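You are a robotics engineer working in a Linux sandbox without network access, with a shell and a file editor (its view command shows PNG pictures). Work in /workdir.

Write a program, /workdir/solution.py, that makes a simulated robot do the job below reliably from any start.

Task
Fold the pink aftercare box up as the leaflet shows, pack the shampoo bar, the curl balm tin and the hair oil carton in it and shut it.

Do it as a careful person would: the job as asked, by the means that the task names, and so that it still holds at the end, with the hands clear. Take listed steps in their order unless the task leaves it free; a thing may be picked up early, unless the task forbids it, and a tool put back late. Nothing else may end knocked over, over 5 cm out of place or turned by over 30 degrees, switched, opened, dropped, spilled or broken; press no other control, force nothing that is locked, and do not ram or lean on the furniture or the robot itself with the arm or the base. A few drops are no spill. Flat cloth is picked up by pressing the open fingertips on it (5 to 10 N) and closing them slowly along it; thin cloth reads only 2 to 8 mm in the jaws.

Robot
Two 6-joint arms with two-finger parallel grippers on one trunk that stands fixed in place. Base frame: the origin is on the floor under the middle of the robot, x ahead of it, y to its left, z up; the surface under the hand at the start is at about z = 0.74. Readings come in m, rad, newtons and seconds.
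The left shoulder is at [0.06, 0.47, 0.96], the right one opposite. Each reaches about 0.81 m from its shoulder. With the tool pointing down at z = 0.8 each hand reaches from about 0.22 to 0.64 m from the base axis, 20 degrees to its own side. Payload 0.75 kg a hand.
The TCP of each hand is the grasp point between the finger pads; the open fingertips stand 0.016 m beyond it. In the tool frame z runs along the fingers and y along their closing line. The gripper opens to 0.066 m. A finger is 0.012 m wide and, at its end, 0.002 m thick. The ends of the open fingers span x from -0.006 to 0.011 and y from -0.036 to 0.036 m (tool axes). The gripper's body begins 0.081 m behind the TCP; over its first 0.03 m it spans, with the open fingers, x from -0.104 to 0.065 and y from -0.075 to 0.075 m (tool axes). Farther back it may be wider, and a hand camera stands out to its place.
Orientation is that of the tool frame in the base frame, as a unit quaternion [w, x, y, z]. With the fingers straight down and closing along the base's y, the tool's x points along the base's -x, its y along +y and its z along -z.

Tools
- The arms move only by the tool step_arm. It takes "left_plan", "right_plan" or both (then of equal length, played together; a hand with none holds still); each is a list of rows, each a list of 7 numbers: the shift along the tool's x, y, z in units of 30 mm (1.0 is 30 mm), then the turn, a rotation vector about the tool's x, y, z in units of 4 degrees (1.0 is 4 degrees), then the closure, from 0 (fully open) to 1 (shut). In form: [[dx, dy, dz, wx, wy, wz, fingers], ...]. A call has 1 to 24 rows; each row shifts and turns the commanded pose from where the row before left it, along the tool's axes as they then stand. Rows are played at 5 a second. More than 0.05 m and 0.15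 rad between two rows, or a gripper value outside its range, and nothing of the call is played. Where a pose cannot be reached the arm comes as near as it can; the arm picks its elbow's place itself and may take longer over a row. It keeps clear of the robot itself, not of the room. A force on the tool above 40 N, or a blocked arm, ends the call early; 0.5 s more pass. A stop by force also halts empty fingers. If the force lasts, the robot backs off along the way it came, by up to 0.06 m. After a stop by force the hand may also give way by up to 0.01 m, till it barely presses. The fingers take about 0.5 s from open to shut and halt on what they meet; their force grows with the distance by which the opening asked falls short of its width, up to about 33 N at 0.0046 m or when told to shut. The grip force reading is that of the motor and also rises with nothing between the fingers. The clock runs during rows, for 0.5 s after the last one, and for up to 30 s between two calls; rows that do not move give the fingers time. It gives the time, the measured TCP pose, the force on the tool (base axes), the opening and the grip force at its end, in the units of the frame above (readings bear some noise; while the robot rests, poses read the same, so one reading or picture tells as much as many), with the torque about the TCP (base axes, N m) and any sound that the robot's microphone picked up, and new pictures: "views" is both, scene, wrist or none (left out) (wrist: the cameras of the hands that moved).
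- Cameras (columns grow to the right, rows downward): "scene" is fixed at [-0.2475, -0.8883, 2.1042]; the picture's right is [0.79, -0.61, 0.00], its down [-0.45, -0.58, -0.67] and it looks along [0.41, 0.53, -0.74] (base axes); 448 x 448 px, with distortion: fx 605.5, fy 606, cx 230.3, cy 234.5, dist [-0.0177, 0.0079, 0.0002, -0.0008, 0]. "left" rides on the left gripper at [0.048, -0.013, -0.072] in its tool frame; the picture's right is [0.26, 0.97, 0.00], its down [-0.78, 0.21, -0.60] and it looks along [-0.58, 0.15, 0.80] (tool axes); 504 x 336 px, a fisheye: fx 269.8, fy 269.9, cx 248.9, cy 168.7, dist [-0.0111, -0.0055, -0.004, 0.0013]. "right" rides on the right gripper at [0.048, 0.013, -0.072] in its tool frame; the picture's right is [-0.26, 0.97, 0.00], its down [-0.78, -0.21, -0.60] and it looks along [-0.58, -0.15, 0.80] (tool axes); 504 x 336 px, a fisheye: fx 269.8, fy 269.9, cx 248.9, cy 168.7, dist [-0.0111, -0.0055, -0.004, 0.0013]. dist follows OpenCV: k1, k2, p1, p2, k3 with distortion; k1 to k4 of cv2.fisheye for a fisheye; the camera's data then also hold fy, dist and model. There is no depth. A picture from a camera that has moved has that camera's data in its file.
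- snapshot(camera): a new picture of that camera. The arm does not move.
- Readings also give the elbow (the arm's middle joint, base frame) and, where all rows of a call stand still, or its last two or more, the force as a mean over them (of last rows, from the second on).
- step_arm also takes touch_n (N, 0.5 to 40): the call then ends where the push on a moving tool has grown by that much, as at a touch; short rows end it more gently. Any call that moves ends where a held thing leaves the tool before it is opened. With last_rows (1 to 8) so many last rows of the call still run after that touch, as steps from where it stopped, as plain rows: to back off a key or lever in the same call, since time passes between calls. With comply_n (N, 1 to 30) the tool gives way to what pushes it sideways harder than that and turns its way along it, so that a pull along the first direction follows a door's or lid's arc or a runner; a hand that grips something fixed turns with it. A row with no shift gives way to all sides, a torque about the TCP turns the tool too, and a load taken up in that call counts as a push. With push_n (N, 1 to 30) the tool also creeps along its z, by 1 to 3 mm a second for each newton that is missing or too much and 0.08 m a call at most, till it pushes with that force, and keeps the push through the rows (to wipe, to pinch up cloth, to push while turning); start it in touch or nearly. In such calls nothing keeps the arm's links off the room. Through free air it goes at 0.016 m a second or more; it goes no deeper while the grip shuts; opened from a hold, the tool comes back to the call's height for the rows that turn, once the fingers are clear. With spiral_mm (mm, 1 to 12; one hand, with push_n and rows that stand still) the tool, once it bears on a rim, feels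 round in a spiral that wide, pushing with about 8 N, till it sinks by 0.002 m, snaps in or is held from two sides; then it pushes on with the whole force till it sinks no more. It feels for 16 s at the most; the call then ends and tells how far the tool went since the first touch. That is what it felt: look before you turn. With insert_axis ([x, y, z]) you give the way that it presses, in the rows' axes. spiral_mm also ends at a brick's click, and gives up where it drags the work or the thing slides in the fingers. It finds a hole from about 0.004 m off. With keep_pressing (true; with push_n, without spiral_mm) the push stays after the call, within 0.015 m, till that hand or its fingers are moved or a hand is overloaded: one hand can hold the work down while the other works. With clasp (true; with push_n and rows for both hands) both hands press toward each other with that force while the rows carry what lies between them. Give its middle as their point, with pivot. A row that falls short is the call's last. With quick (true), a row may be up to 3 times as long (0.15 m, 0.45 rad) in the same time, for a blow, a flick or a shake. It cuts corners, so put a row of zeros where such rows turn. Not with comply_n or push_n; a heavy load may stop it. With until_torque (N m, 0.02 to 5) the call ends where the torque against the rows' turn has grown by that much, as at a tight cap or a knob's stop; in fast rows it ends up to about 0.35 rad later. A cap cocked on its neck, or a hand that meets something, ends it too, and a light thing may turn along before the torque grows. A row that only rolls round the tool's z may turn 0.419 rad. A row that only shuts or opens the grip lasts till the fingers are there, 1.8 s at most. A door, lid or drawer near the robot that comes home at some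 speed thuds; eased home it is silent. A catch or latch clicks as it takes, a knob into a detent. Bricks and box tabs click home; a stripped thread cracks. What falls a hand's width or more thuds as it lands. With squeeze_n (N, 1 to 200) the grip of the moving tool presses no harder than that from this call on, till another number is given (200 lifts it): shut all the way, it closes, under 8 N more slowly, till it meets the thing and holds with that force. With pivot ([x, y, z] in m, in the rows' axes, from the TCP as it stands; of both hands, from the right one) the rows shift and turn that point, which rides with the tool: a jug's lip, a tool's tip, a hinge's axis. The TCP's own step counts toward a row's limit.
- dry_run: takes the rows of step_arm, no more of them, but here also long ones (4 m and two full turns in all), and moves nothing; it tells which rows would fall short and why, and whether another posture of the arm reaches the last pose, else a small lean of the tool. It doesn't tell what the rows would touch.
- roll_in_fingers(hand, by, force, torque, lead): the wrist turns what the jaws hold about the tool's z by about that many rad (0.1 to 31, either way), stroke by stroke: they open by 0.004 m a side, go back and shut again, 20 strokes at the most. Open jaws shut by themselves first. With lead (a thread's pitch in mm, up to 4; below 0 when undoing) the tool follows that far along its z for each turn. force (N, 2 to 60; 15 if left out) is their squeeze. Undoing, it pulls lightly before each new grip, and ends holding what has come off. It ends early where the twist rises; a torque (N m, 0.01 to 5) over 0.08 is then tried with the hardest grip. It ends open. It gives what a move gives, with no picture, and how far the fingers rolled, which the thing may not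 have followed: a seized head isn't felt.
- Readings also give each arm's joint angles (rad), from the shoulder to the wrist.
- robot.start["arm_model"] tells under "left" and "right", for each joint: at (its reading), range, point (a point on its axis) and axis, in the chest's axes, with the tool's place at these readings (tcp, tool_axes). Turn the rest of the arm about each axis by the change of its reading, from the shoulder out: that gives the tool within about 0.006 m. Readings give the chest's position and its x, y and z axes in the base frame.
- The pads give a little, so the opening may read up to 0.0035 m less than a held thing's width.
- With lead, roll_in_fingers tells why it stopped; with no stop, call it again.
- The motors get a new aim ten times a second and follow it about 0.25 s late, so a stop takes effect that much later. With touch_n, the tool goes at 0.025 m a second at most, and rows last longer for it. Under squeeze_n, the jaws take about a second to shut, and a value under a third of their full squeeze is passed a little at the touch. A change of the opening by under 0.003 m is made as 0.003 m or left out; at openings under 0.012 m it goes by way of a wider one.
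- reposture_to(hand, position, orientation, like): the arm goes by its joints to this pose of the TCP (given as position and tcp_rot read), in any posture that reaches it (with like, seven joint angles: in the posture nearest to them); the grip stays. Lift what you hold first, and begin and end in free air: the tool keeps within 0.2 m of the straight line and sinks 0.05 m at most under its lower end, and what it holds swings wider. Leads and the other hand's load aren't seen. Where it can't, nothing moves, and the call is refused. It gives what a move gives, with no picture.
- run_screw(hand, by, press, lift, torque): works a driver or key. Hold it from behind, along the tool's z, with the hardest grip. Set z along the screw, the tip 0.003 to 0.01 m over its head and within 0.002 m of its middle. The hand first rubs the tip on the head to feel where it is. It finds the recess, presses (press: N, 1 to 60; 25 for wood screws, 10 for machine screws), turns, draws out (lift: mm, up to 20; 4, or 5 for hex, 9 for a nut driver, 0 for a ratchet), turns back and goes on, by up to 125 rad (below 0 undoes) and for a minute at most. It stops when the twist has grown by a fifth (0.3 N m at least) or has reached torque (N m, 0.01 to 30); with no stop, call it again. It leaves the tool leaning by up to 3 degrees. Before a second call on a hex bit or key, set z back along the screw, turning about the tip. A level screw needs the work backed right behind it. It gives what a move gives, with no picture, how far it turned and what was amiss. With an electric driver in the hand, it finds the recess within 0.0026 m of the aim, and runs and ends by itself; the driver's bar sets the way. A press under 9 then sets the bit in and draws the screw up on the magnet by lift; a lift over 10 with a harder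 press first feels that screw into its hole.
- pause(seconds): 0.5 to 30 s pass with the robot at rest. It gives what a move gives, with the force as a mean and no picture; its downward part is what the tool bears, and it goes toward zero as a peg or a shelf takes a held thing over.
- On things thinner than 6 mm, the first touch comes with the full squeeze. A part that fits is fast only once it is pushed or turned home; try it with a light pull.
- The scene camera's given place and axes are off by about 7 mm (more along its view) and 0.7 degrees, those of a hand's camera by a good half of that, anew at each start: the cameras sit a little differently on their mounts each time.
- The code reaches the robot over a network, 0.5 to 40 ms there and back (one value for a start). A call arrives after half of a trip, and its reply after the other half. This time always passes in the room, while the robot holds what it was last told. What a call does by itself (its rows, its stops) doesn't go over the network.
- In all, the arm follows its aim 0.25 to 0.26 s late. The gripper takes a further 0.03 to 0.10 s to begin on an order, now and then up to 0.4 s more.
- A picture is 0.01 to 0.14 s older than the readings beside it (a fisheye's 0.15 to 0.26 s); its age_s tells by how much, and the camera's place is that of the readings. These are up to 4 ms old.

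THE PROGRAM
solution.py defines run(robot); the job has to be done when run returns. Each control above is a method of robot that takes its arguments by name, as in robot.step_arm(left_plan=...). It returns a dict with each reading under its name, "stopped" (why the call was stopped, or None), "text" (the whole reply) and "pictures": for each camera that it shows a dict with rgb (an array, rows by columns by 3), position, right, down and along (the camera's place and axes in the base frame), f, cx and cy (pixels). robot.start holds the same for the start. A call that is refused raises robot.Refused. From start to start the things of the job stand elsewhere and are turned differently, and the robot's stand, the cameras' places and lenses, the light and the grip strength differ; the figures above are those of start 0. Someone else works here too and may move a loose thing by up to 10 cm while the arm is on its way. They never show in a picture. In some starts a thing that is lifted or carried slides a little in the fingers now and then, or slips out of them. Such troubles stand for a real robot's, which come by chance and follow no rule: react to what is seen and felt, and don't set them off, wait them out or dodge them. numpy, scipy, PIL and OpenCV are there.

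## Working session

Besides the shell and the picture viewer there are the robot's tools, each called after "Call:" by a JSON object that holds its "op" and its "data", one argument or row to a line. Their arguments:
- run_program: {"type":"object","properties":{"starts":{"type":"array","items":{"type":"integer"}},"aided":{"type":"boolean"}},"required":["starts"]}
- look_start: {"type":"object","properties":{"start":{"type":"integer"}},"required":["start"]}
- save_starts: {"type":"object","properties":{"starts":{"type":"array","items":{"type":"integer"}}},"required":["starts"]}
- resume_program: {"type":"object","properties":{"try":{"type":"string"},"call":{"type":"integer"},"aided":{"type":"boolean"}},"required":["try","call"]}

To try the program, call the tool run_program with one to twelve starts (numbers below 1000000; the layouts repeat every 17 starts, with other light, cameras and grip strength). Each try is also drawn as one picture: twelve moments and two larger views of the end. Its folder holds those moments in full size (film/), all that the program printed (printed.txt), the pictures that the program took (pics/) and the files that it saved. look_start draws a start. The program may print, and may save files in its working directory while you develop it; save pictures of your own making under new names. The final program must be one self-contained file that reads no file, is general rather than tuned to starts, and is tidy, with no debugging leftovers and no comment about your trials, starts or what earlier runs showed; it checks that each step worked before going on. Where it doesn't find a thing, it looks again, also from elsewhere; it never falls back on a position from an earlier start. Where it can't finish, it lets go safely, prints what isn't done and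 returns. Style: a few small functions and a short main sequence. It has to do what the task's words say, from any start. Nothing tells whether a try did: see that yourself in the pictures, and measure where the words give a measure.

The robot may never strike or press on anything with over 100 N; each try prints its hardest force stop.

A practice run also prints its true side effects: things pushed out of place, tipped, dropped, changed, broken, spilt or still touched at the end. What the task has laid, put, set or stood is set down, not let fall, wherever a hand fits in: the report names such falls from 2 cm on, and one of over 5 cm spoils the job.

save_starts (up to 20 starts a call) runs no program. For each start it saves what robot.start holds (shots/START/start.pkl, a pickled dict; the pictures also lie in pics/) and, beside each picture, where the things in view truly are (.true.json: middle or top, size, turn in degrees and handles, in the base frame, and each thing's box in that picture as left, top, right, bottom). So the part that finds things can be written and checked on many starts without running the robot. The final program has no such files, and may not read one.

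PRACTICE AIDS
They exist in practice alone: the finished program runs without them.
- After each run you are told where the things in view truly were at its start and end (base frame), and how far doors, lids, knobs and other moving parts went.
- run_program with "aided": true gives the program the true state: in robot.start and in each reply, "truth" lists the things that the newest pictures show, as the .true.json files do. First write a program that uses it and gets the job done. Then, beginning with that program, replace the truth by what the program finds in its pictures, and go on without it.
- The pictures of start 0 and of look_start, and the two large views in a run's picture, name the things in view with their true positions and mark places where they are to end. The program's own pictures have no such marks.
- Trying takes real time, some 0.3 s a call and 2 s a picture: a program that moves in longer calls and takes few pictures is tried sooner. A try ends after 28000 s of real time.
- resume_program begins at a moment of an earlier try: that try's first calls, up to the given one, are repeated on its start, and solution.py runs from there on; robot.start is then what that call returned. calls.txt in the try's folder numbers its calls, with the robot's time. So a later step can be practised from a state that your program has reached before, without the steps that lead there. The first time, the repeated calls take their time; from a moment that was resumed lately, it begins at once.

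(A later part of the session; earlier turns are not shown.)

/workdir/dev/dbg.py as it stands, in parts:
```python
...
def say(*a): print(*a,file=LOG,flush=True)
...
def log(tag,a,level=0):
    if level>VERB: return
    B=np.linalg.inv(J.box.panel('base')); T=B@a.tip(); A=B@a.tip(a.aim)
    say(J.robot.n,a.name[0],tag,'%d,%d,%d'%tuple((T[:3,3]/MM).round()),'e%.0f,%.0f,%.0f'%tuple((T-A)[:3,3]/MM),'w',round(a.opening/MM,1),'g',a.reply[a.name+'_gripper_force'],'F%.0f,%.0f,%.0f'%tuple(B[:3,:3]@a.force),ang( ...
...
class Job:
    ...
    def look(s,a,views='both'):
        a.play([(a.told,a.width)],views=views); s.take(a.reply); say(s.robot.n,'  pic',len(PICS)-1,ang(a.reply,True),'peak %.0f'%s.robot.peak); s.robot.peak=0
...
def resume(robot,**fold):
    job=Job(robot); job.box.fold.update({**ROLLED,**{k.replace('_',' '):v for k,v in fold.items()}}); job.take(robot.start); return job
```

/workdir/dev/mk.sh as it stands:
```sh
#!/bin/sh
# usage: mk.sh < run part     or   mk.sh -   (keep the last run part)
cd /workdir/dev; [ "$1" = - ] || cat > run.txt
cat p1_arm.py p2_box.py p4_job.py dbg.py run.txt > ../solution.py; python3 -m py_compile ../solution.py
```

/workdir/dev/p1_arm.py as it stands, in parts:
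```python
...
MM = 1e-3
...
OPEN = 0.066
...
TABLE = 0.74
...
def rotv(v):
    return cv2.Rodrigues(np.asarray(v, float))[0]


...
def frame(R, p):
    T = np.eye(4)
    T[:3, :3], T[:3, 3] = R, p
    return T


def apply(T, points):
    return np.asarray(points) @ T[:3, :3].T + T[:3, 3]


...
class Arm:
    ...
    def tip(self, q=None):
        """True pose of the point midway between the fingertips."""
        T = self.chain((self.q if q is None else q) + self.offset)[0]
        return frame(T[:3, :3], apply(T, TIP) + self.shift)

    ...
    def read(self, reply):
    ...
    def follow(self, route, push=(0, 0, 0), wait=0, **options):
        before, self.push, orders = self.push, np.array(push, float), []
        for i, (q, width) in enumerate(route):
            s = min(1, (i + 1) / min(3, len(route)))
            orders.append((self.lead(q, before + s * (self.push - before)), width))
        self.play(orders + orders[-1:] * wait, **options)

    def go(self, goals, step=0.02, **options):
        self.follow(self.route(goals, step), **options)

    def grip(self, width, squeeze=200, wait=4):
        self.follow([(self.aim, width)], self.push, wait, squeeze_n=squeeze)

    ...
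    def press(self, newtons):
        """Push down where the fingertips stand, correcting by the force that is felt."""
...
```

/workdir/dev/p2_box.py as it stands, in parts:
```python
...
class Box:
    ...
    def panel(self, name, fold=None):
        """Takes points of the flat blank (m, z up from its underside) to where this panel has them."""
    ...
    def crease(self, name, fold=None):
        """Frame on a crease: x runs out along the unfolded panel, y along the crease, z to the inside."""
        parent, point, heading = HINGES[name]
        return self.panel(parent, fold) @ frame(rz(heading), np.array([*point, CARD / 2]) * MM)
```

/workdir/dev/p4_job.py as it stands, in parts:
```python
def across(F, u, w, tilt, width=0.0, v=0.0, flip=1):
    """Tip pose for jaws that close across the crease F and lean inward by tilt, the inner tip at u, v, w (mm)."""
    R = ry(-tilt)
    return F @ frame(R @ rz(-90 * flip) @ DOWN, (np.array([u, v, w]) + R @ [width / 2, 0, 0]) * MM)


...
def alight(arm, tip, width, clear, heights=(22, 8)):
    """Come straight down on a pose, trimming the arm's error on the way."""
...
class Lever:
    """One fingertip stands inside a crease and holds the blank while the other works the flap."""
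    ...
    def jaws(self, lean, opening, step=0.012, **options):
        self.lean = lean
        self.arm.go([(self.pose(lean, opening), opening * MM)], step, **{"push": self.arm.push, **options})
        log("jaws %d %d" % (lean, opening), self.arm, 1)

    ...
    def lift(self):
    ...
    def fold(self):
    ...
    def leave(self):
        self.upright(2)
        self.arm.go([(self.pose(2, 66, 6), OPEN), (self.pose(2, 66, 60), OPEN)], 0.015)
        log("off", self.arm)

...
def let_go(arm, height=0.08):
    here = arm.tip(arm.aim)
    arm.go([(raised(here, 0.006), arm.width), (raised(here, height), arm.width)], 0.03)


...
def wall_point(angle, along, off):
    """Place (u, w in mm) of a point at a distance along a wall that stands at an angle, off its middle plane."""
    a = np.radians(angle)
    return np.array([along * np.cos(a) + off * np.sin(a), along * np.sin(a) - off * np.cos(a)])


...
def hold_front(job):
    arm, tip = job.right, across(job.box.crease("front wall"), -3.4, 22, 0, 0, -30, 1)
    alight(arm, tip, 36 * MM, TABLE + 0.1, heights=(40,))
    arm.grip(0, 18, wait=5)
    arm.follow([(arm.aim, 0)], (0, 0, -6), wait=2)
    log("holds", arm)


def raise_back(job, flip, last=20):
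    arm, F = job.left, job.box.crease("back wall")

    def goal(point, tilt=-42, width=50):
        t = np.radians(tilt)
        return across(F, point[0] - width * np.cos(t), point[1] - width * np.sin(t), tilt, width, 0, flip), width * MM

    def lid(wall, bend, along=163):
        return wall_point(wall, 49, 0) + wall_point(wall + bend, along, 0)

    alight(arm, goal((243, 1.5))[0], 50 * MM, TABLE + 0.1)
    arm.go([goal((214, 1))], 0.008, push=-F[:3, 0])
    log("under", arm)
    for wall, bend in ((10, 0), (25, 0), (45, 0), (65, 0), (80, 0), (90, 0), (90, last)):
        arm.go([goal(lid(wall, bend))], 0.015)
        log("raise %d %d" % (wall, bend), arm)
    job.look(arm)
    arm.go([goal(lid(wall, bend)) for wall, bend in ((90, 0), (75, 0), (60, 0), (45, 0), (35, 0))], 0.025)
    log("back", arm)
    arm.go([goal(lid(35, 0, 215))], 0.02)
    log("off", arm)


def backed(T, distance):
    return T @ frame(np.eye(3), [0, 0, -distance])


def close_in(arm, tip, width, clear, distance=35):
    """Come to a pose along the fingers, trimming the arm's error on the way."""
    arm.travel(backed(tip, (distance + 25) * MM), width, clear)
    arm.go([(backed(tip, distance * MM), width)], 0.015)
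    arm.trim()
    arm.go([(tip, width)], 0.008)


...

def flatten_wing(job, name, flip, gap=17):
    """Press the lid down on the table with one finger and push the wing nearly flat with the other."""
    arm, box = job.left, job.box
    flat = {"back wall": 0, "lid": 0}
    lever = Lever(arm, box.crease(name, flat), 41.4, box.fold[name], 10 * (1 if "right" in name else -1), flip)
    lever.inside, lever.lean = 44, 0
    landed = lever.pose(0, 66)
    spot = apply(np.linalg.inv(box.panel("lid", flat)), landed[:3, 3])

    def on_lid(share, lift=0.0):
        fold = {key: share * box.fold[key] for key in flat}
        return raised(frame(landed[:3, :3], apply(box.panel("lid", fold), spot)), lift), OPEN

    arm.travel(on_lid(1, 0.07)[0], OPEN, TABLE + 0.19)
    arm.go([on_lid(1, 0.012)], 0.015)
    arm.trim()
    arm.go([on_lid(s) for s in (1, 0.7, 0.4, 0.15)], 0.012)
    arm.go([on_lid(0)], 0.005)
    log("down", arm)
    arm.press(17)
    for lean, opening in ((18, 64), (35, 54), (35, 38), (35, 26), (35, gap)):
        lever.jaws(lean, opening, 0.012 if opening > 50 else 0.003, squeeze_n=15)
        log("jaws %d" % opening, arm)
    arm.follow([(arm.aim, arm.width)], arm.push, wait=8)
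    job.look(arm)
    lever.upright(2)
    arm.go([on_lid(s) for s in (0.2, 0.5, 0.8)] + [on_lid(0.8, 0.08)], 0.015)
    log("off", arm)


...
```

View /tmp/a.png

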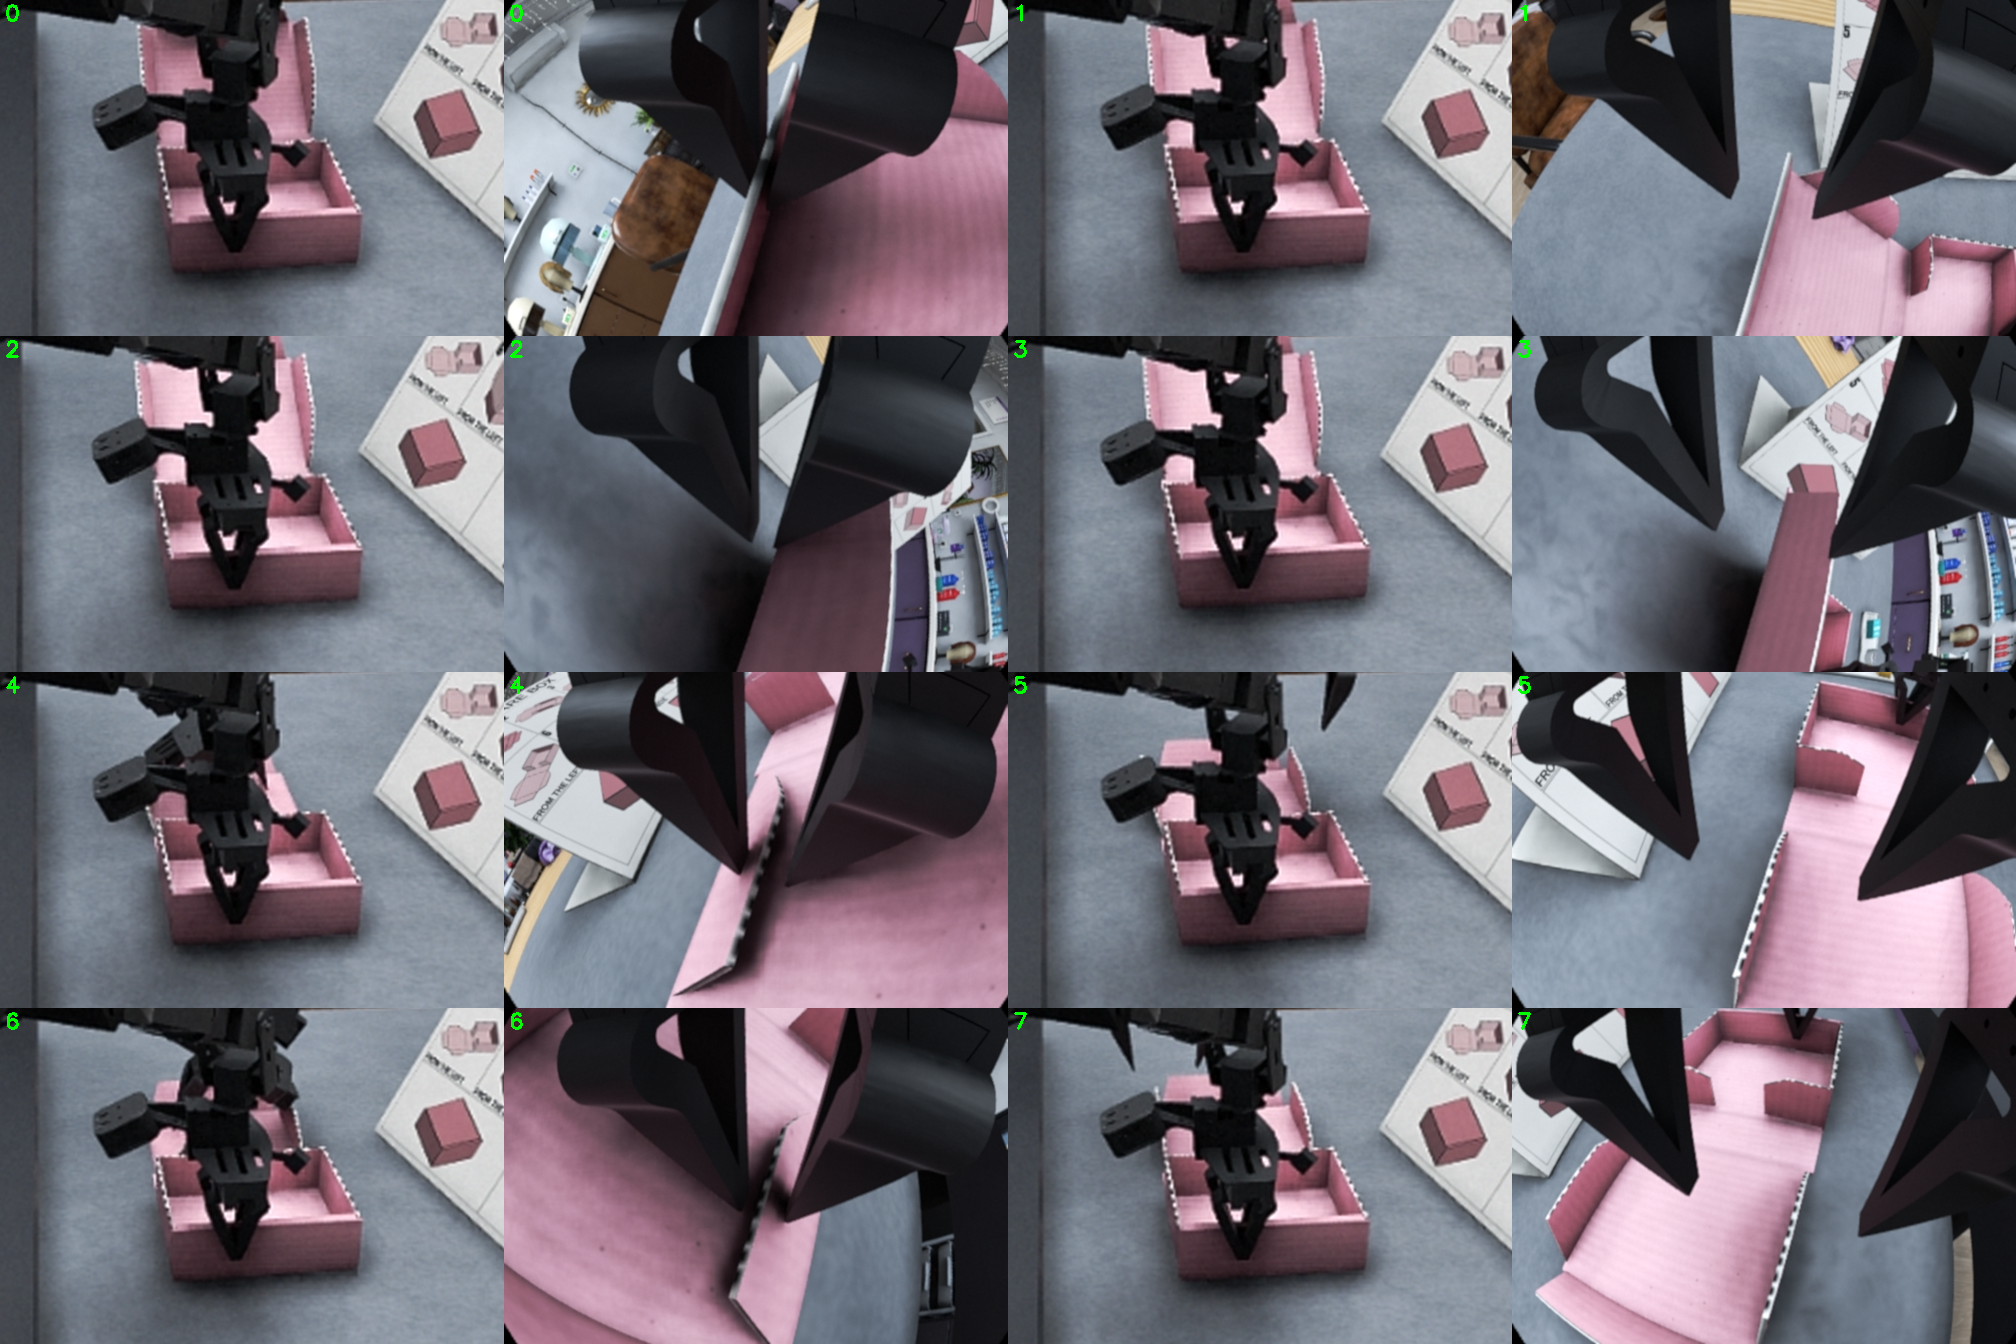

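```bash
cd /workdir/dev
python3 - <<'E'
s=open('p4_job.py').read()
a=s.index('def flatten_wing')
s=s[:a]+'''def flatten(job, name, v, flip, gap):
    """Hold the lid down on the table with one finger and push a flap nearly flat with the other."""
    arm = job.left
    lever = Lever(arm, job.box.crease(name, {"back wall": 0, "lid": 0}), 41, job.box.fold[name], v, flip)
    lever.inside, lever.lean = 44, 0
    alight(arm, lever.pose(0, 66), OPEN, TABLE + 0.11)
    arm.press(17)
    for lean, opening in ((18, 64), (35, 54), (35, 38), (35, 26), (35, gap)):
        lever.jaws(lean, opening, 0.012 if opening > 50 else 0.003, squeeze_n=15)
        log("jaws %d" % opening, arm)
    arm.follow([(arm.aim, arm.width)], arm.push, wait=8)
    job.look(arm)
    lever.leave()


def pinch_tuck(job, peak=136):
    """Take the tuck by its edge and turn it over while the lid is laid back on the table."""
    arm, box = job.left, job.box
    first = box.fold["lid flap"]

    def pose(angle, share):
        F = box.crease("lid flap", {key: share * box.fold[key] for key in ("back wall", "lid")})
        return across(F, *wall_point(angle, 18, 0), angle - 90, 0, 0, 1)

    close_in(arm, pose(first, 1), 40 * MM, TABLE + 0.2)
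    arm.grip(0, 20, wait=6)
    log("pinched", arm)
    arm.go([(pose(first + s * (peak - first), min(1, 1.6 - 1.6 * s)), 0) for s in np.linspace(0, 1, 10)[1:]], 0.024, wait=5)
    log("turned", arm)
    arm.go([(pose(a, 0), 0) for a in (118, 98, 78)], 0.024)
    last = pose(74, 0)
    arm.go([(last, 0.016), (backed(last, 0.005), 0.02), (backed(last, 0.06), 0.03)], 0.015, squeeze_n=200)
    log("left", arm)
'''
a=s.index('def raise_back'); b=s.index('def backed')
s=s[:a]+'''def raise_back(job, end):
    """Tilt the box by its front wall, get a finger under the lid's end and swing the back wall up."""
    arm, F, base = job.left, job.box.crease("back wall"), job.box.panel("base")
    held, edge = job.right.tip(job.right.aim), apply(base, [0, -78 * MM, 0])

    def tilted(angle):
        R = rotv(np.radians(angle) * base[:3, 0])
        return frame(R, edge - R @ edge) @ held, 0

    def goal(point):
        return across(F, point[0] - 49, point[1] + 44.2, -42, 66, 0, 1), OPEN

    def lid(wall, bend, along=end - 69):
        return wall_point(wall, 49, 0) + wall_point(wall + bend, along, 0)

    job.right.go([tilted(8)], 0.01, push=job.right.push)
    log("tilted", job.right)
    job.look(arm)
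    alight(arm, goal((end + 12, 1.5))[0], OPEN, TABLE + 0.13)
    arm.go([goal((end - 19, 1))], 0.008)
    log("under", arm)
    arm.go([goal(lid(8, 0))], 0.01)
    job.right.go([tilted(0)], 0.01, push=job.right.push)
    log("level", job.right)
    for wall, bend in ((25, 0), (45, 0), (65, 0), (80, 0), (90, 0), (90, 15)):
        arm.go([goal(lid(wall, bend))], 0.02)
        log("raise %d %d" % (wall, bend), arm)
    job.look(arm)
    arm.go([goal(lid(wall, 0)) for wall in (90, 75, 60, 45, 30)], 0.025)
    arm.go([(backed(goal(lid(30, 0))[0], 0.08), OPEN)], 0.02)
    log("off", arm)


'''+s[b:]
open('p4_job.py','w').write(s)
E
./mk.sh <<'E'
N0=612
def run(robot):
    job=resume(robot,lid_flap=52,right_back_ear=92,left_back_ear=92,back_wall=2.6,lid=0,right_lid_wing=92,left_lid_wing=90)
    let_go(job.right,0.0) if False else None
    job.right.width=.03; job.right.grip(.03); let_go(job.right); job.look(job.right)
    hold_front(job)
    pinch_tuck(job)
    job.box.fold["lid flap"]=72; job.look(job.left)
    say("PINCHED",job.robot.n)
    flatten(job,"lid flap",0,1,9)
    job.box.fold["lid flap"]=98; job.look(job.left)
    say("FLATTENED",job.robot.n)
    raise_back(job,192)
    job.look(job.left)
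E
python3 fake.py 7 '((.377,.076,-1),{})' | tail -20
```

```text
call 618 {'hands': (0, 'f-', 'wrist')}
call 619 {'hands': (0, 'rail', 'wrist')}
call 620 {'hands': (0, 'f-', 'wrist')}
call 621 {'hands': (0, 'f-', 'wrist')}
call 622 {'hands': (0, 'f-', 'wrist')}
call 623 {'hands': (0, 'f-', 'wrist')}
call 624 {'hands': (0, 'f-', 'wrist')}
call 667 {'hands': (31, 'f-', 'wrist')}
call 668 {'hands': (31, 'f-', 'wrist')}
ok 671 calls 86 s
```

```bash
cd /workdir; ls; ls dev; cat dev/run.txt
```

```text
__pycache__
dev
pics
runs
shots
solution.py
start0
bak
base0.py
bundle.py
clear.py
curl.txt
dbg.py
errm.py
exp_base.py
fake.py
film.py
fing.py
fing2.py
flap.txt
flatfit.py
fric.py
fric2.py
fric3.py
fric4.py
fric5.py
fric6.py
fric7.py
kin.py
lg
ltag.txt
mk.sh
p1_arm.py
p2_box.py
p4_job.py
plot.py
run.txt
srch.py
top.py
u.py
N0=612
def run(robot):
    job=resume(robot,lid_flap=52,right_back_ear=92,left_back_ear=92,back_wall=2.6,lid=0,right_lid_wing=92,left_lid_wing=90)
    let_go(job.right,0.0) if False else None
    job.right.width=.03; job.right.grip(.03); let_go(job.right); job.look(job.right)
    hold_front(job)
    pinch_tuck(job)
    job.box.fold["lid flap"]=72; job.look(job.left)
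    say("PINCHED",job.robot.n)
    flatten(job,"lid flap",0,1,9)
    job.box.fold["lid flap"]=98; job.look(job.left)
    say("FLATTENED",job.robot.n)
    raise_back(job,192)
    job.look(job.left)
```

```bash
cd /workdir/dev; cat p1_arm.py p2_box.py
```

```text
"""Folds the pink mailer box, packs the three goods and shuts the lid."""
import cv2
import numpy as np
from scipy.spatial.transform import Rotation

MM = 1e-3
JOINTS = [0, 1, 3, 4, 5, 6]
OPEN = 0.066
ELBOW_MIN = 0.55
TABLE = 0.74
TIP = np.array([3.4, 0.0, 15.65]) * MM
DOWN = np.diag([-1.0, 1.0, -1.0])


def rotv(v):
    return cv2.Rodrigues(np.asarray(v, float))[0]


def logr(R):
    return Rotation.from_matrix(R).as_rotvec()


def rx(deg):
    return rotv([np.radians(deg), 0, 0])


def ry(deg):
    return rotv([0, np.radians(deg), 0])


def rz(deg):
    return rotv([0, 0, np.radians(deg)])


def frame(R, p):
    T = np.eye(4)
    T[:3, :3], T[:3, 3] = R, p
    return T


def apply(T, points):
    return np.asarray(points) @ T[:3, :3].T + T[:3, 3]


def blend(A, B, s):
    R = A[:3, :3] @ rotv(s * logr(A[:3, :3].T @ B[:3, :3]))
    return frame(R, (1 - s) * A[:3, 3] + s * B[:3, 3])


def gap(A, B):
    return np.linalg.norm(A[:3, 3] - B[:3, 3]), np.linalg.norm(logr(A[:3, :3].T @ B[:3, :3]))


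class Mishap(Exception):
    """A step did not go as planned."""


class Arm:
    """One arm: its kinematics, its calibration and what its motors were last told."""

    STIFFNESS = np.array([62, 290, 220, 40, 85, 12])
    SAG = np.array([0, 23, 20, 45, 45, 0]) * 1e-3
    DRAG = np.array([2, 2, 2, 2, 2, 0]) * 1e-3
    LOAD_DRAG = np.array([0, 12, 11, 30, 30, 0]) * 1e-3

    def __init__(self, robot, name):
        self.robot, self.name = robot, name
        model = robot.start["arm_model"][name]
        chest = np.array(robot.start["chest position"])
        self.at = np.array(model["at"])[JOINTS]
        self.range = np.array(model["range"])[JOINTS]
        self.points = np.array(model["point"])[JOINTS] + chest
        axes = np.array(model["axis"])[JOINTS]
        self.axes = axes / np.linalg.norm(axes, axis=1, keepdims=True)
        self.home = frame(Rotation.from_matrix(np.array(model["tool_axes"]).T).as_matrix(), model["tcp"] + chest)
        reach = self.points[4] - self.points[0]
        self.heading = np.arctan2(reach[1], reach[0])
        self.offset, self.shift = np.zeros(6), np.zeros(3)
        self.read(robot.start)
        self.width, self.carrying = min(self.opening, OPEN), False
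        self.forget()

    def forget(self):
        self.aim, self.told = self.q.copy(), self.q.copy()
        self.bias, self.way, self.push = np.zeros(6), np.zeros(6), np.zeros(3)

    def chain(self, q):
        T, points, axes = np.eye(4), [], []
        for point, axis, angle in zip(self.points, self.axes, q - self.at):
            points.append(apply(T, point))
            axes.append(T[:3, :3] @ axis)
            R = rotv(axis * angle)
            T = T @ frame(R, point - R @ point)
        return T @ self.home, np.array(points), np.array(axes)

    def tip(self, q=None):
        """True pose of the point midway between the fingertips."""
        T = self.chain((self.q if q is None else q) + self.offset)[0]
        return frame(T[:3, :3], apply(T, TIP) + self.shift)

    def solve(self, tip, q):
        """Joint readings near q that put the fingertips at a true pose, and by how much they miss it."""
        goal = apply(tip, -TIP) - self.shift
        for _ in range(60):
            now, points, axes = self.chain(q + self.offset)
            miss = np.r_[goal - now[:3, 3], 0.2 * logr(tip[:3, :3] @ now[:3, :3].T)]
            if np.abs(miss).max() < 2e-5:
                break
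            J = np.r_[np.cross(axes, now[:3, 3] - points).T, 0.2 * axes.T]
            step = J.T @ np.linalg.solve(J @ J.T + 2e-5 * np.eye(6), miss)
            q = q + step * min(1, 0.3 / np.abs(step).max())
            q = np.clip(q, self.range[:, 0] + 0.05, self.range[:, 1] - 0.05)
            q[2] = max(q[2], ELBOW_MIN)
        return q, np.linalg.norm(miss)

    def read(self, reply):
        q = np.array(reply[self.name + "_joint angles"])[JOINTS]
        tcp, points, axes = self.chain(q)
        J = np.cross(axes, tcp[:3, 3] - points).T
        miss = reply[self.name + "_position"] - tcp[:3, 3]
        self.q = q + J.T @ np.linalg.solve(J @ J.T + 0.02 * np.eye(3), miss)
        self.force = np.array(reply[self.name + "_ft_force"])
        self.opening = reply[self.name + "_width"]
        self.reply = reply

    def lead(self, q, push):
        """Motor aim that holds the joints at q against sag and friction while the fingertips push."""
        tcp, points, axes = self.chain(q)
        masses = ((points[2], 2, 0.5), (points[4], 4, 0.5), (apply(tcp, [0, 0, -0.1]), 6, 1.0))
        load = sum(m * (np.arange(6) < n) * np.cross(axes, points - p)[:, 2] for p, n, m in masses)
        self.way = np.clip(self.way + (q - self.aim) / 3e-3, -1, 1)
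        if push[2] < 0:
            self.way[1:3] = 1, 0
        self.aim = q
        effort = np.cross(axes, apply(tcp, TIP) - points) @ push / self.STIFFNESS
        return q + self.way * (self.DRAG + self.LOAD_DRAG * np.abs(load)) - self.SAG * load + self.bias + effort

    def row(self, told, width):
        step = np.linalg.inv(self.chain(self.told)[0]) @ self.chain(told)[0]
        self.told, self.width = told, width
        row = (*step[:3, 3] / 0.03, *np.degrees(logr(step[:3, :3])) / 4, np.clip(1 - width / OPEN, 0, 1))
        return [float(v) for v in row]

    def play(self, orders, **options):
        """Send (motor aim, opening) orders. Card that slides off a fingertip is no reason to stop."""
        while orders:
            rows, done = [], []
            for i, (told, width) in enumerate(orders):
                length, turn = gap(self.chain(self.told)[0], self.chain(told)[0])
                n = int(max(length / 0.045, turn / 0.135)) + 1
                if len(rows) + n > 24:
                    break
                rows += [self.row(q, width) for q in np.linspace(self.told, told, n + 1)[1:]]
                done += [i] * (n - 1) + [i + 1]
            self.read(self.robot.step_arm(**{self.name + "_plan": rows}, **options))
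            stop = self.reply["stopped"]
            if stop and "left the tool" in stop and not self.carrying:
                self.told = self.q.copy()
                orders = orders[max(done[int(stop.split()[3]) - 1] - 1, 0):]
            elif stop:
                self.forget()
                self.width = min(self.opening, OPEN)
                raise Mishap(stop)
            else:
                orders = orders[done[-1]:]

    def route(self, goals, step):
        """Joint angles and jaw openings, row by row, through (tip pose, opening) goals."""
        route, q, width = [], self.aim, self.width
        for goal, new_width in goals:
            start = self.tip(q)
            length, turn = gap(start, goal)
            n = int(max(length / step, turn / min(5 * step, 0.12))) + 1
            for s in np.arange(1, n + 1) / n:
                q, miss = self.solve(blend(start, goal, s), q)
                route.append((q, width + s * (new_width - width)))
            if miss > 4 * MM:
                raise Mishap("the %s hand does not reach" % self.name)
            width = new_width
        return route

    def follow(self, route, push=(0, 0, 0), wait=0, **options):
        before, self.push, orders = self.push, np.array(push, float), []
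        for i, (q, width) in enumerate(route):
            s = min(1, (i + 1) / min(3, len(route)))
            orders.append((self.lead(q, before + s * (self.push - before)), width))
        self.play(orders + orders[-1:] * wait, **options)

    def go(self, goals, step=0.02, **options):
        self.follow(self.route(goals, step), **options)

    def grip(self, width, squeeze=200, wait=4):
        self.follow([(self.aim, width)], self.push, wait, squeeze_n=squeeze)

    def trim(self, most=0.012, share=0.8):
        """Take the miss of the last move into account in the next ones."""
        self.bias = np.clip(self.bias + share * (self.aim - self.q), -most, most)

    def press(self, newtons):
        """Push down where the fingertips stand, correcting by the force that is felt."""
        push = np.array([0.0, 0.0, -newtons])
        for _ in range(3):
            self.follow([(self.aim, self.width)], push, wait=3)
            if abs(self.force[2] - newtons) < 3:
                break
            push[2] = np.clip(push[2] + 0.8 * (self.force[2] - newtons), -newtons - 10, -1)

    def posture(self, tips, spare=0.0):
        """Joint angles, elbow up and wrist unflipped, for a run of tip poses; None where it is out of reach."""
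        away = tips[0][:2, 3] - self.points[0][:2]
        waist = self.at[0] + self.axes[0][2] * (np.arctan2(away[1], away[0]) - self.heading)
        for roll in (0.0, 2.0, -2.0):
            q, run = np.array([waist, 0.4, 1.5, 0.0, 1.2, roll]), []
            for tip in tips:
                q, miss = self.solve(tip, q)
                if miss > MM or q[4] < 0.1 or abs(q[5]) > self.range[5, 1] - 0.05 - spare:
                    break
                run.append(q)
            else:
                return np.array(run)
        return None

    def travel(self, tip, width, clear):
        """Go through free air, at least at height clear, to a tip pose."""
        lifted = [T.copy() for T in (self.tip(self.aim), tip)]
        for T in lifted:
            T[2, 3] = max(T[2, 3], clear)
        run = self.posture([lifted[1], tip])
        if run is None:
            raise Mishap("the %s hand does not reach" % self.name)
        if self.tip()[2, 3] < clear - 0.01:
            self.go([(lifted[0], self.width)], 0.035)
        self.swing(run[0])
        self.go([(tip, width)], 0.03, squeeze_n=200)

    def swing(self, q):
        """Go by the joints to a posture; the motors' aim is then known anew."""
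        self.forget()
        self.told = self.lead(q, self.push)
        T = self.chain(self.told)[0]
        x, y, z, w = Rotation.from_matrix(T[:3, :3]).as_quat()
        self.read(self.robot.reposture_to(hand=self.name, position=T[:3, 3].tolist(), orientation=[w, x, y, z],
                                          like=np.insert(self.told, 2, 0).tolist()))


CARD = 3.0
HINGES = {  # panel: parent, a point of its crease on the flat blank (mm), the direction in which it runs out
    "right side": ("base", (81.5, 0), 0),
    "left side": ("base", (-81.5, 0), 180),
    "right front ear": ("right side", (81.5, -73.2), -90),
    "right back ear": ("right side", (81.5, 73.2), 90),
    "left front ear": ("left side", (-81.5, -73.2), -90),
    "left back ear": ("left side", (-81.5, 73.2), 90),
    "front wall": ("base", (0, -76.5), -90),
    "wall top": ("front wall", (0, -125.7), -90),
    "inner wall": ("wall top", (0, -132.6), -90),
    "back wall": ("base", (0, 76.5), 90),
    "lid": ("back wall", (0, 125.7), 90),
    "right lid wing": ("lid", (77, 197), 0),
    "left lid wing": ("lid", (-77, 197), 180),
    "lid flap": ("lid", (0, 268.6), 90),
}


class Box:
    """Where the blank lies and how far each crease is folded (degrees)."""

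    def __init__(self, x, y, yaw):
        self.x, self.y, self.yaw = x, y, yaw
        self.fold = dict.fromkeys(HINGES, 0.0)

    def panel(self, name, fold=None):
        """Takes points of the flat blank (m, z up from its underside) to where this panel has them."""
        if name == "base":
            return frame(rz(self.yaw), [self.x, self.y, TABLE])
        parent, point, heading = HINGES[name]
        point = np.array([*point, CARD / 2]) * MM
        R = rz(heading) @ ry(-{**self.fold, **(fold or {})}[name]) @ rz(-heading)
        return self.panel(parent, fold) @ frame(R, point - R @ point)

    def crease(self, name, fold=None):
        """Frame on a crease: x runs out along the unfolded panel, y along the crease, z to the inside."""
        parent, point, heading = HINGES[name]
        return self.panel(parent, fold) @ frame(rz(heading), np.array([*point, CARD / 2]) * MM)
```

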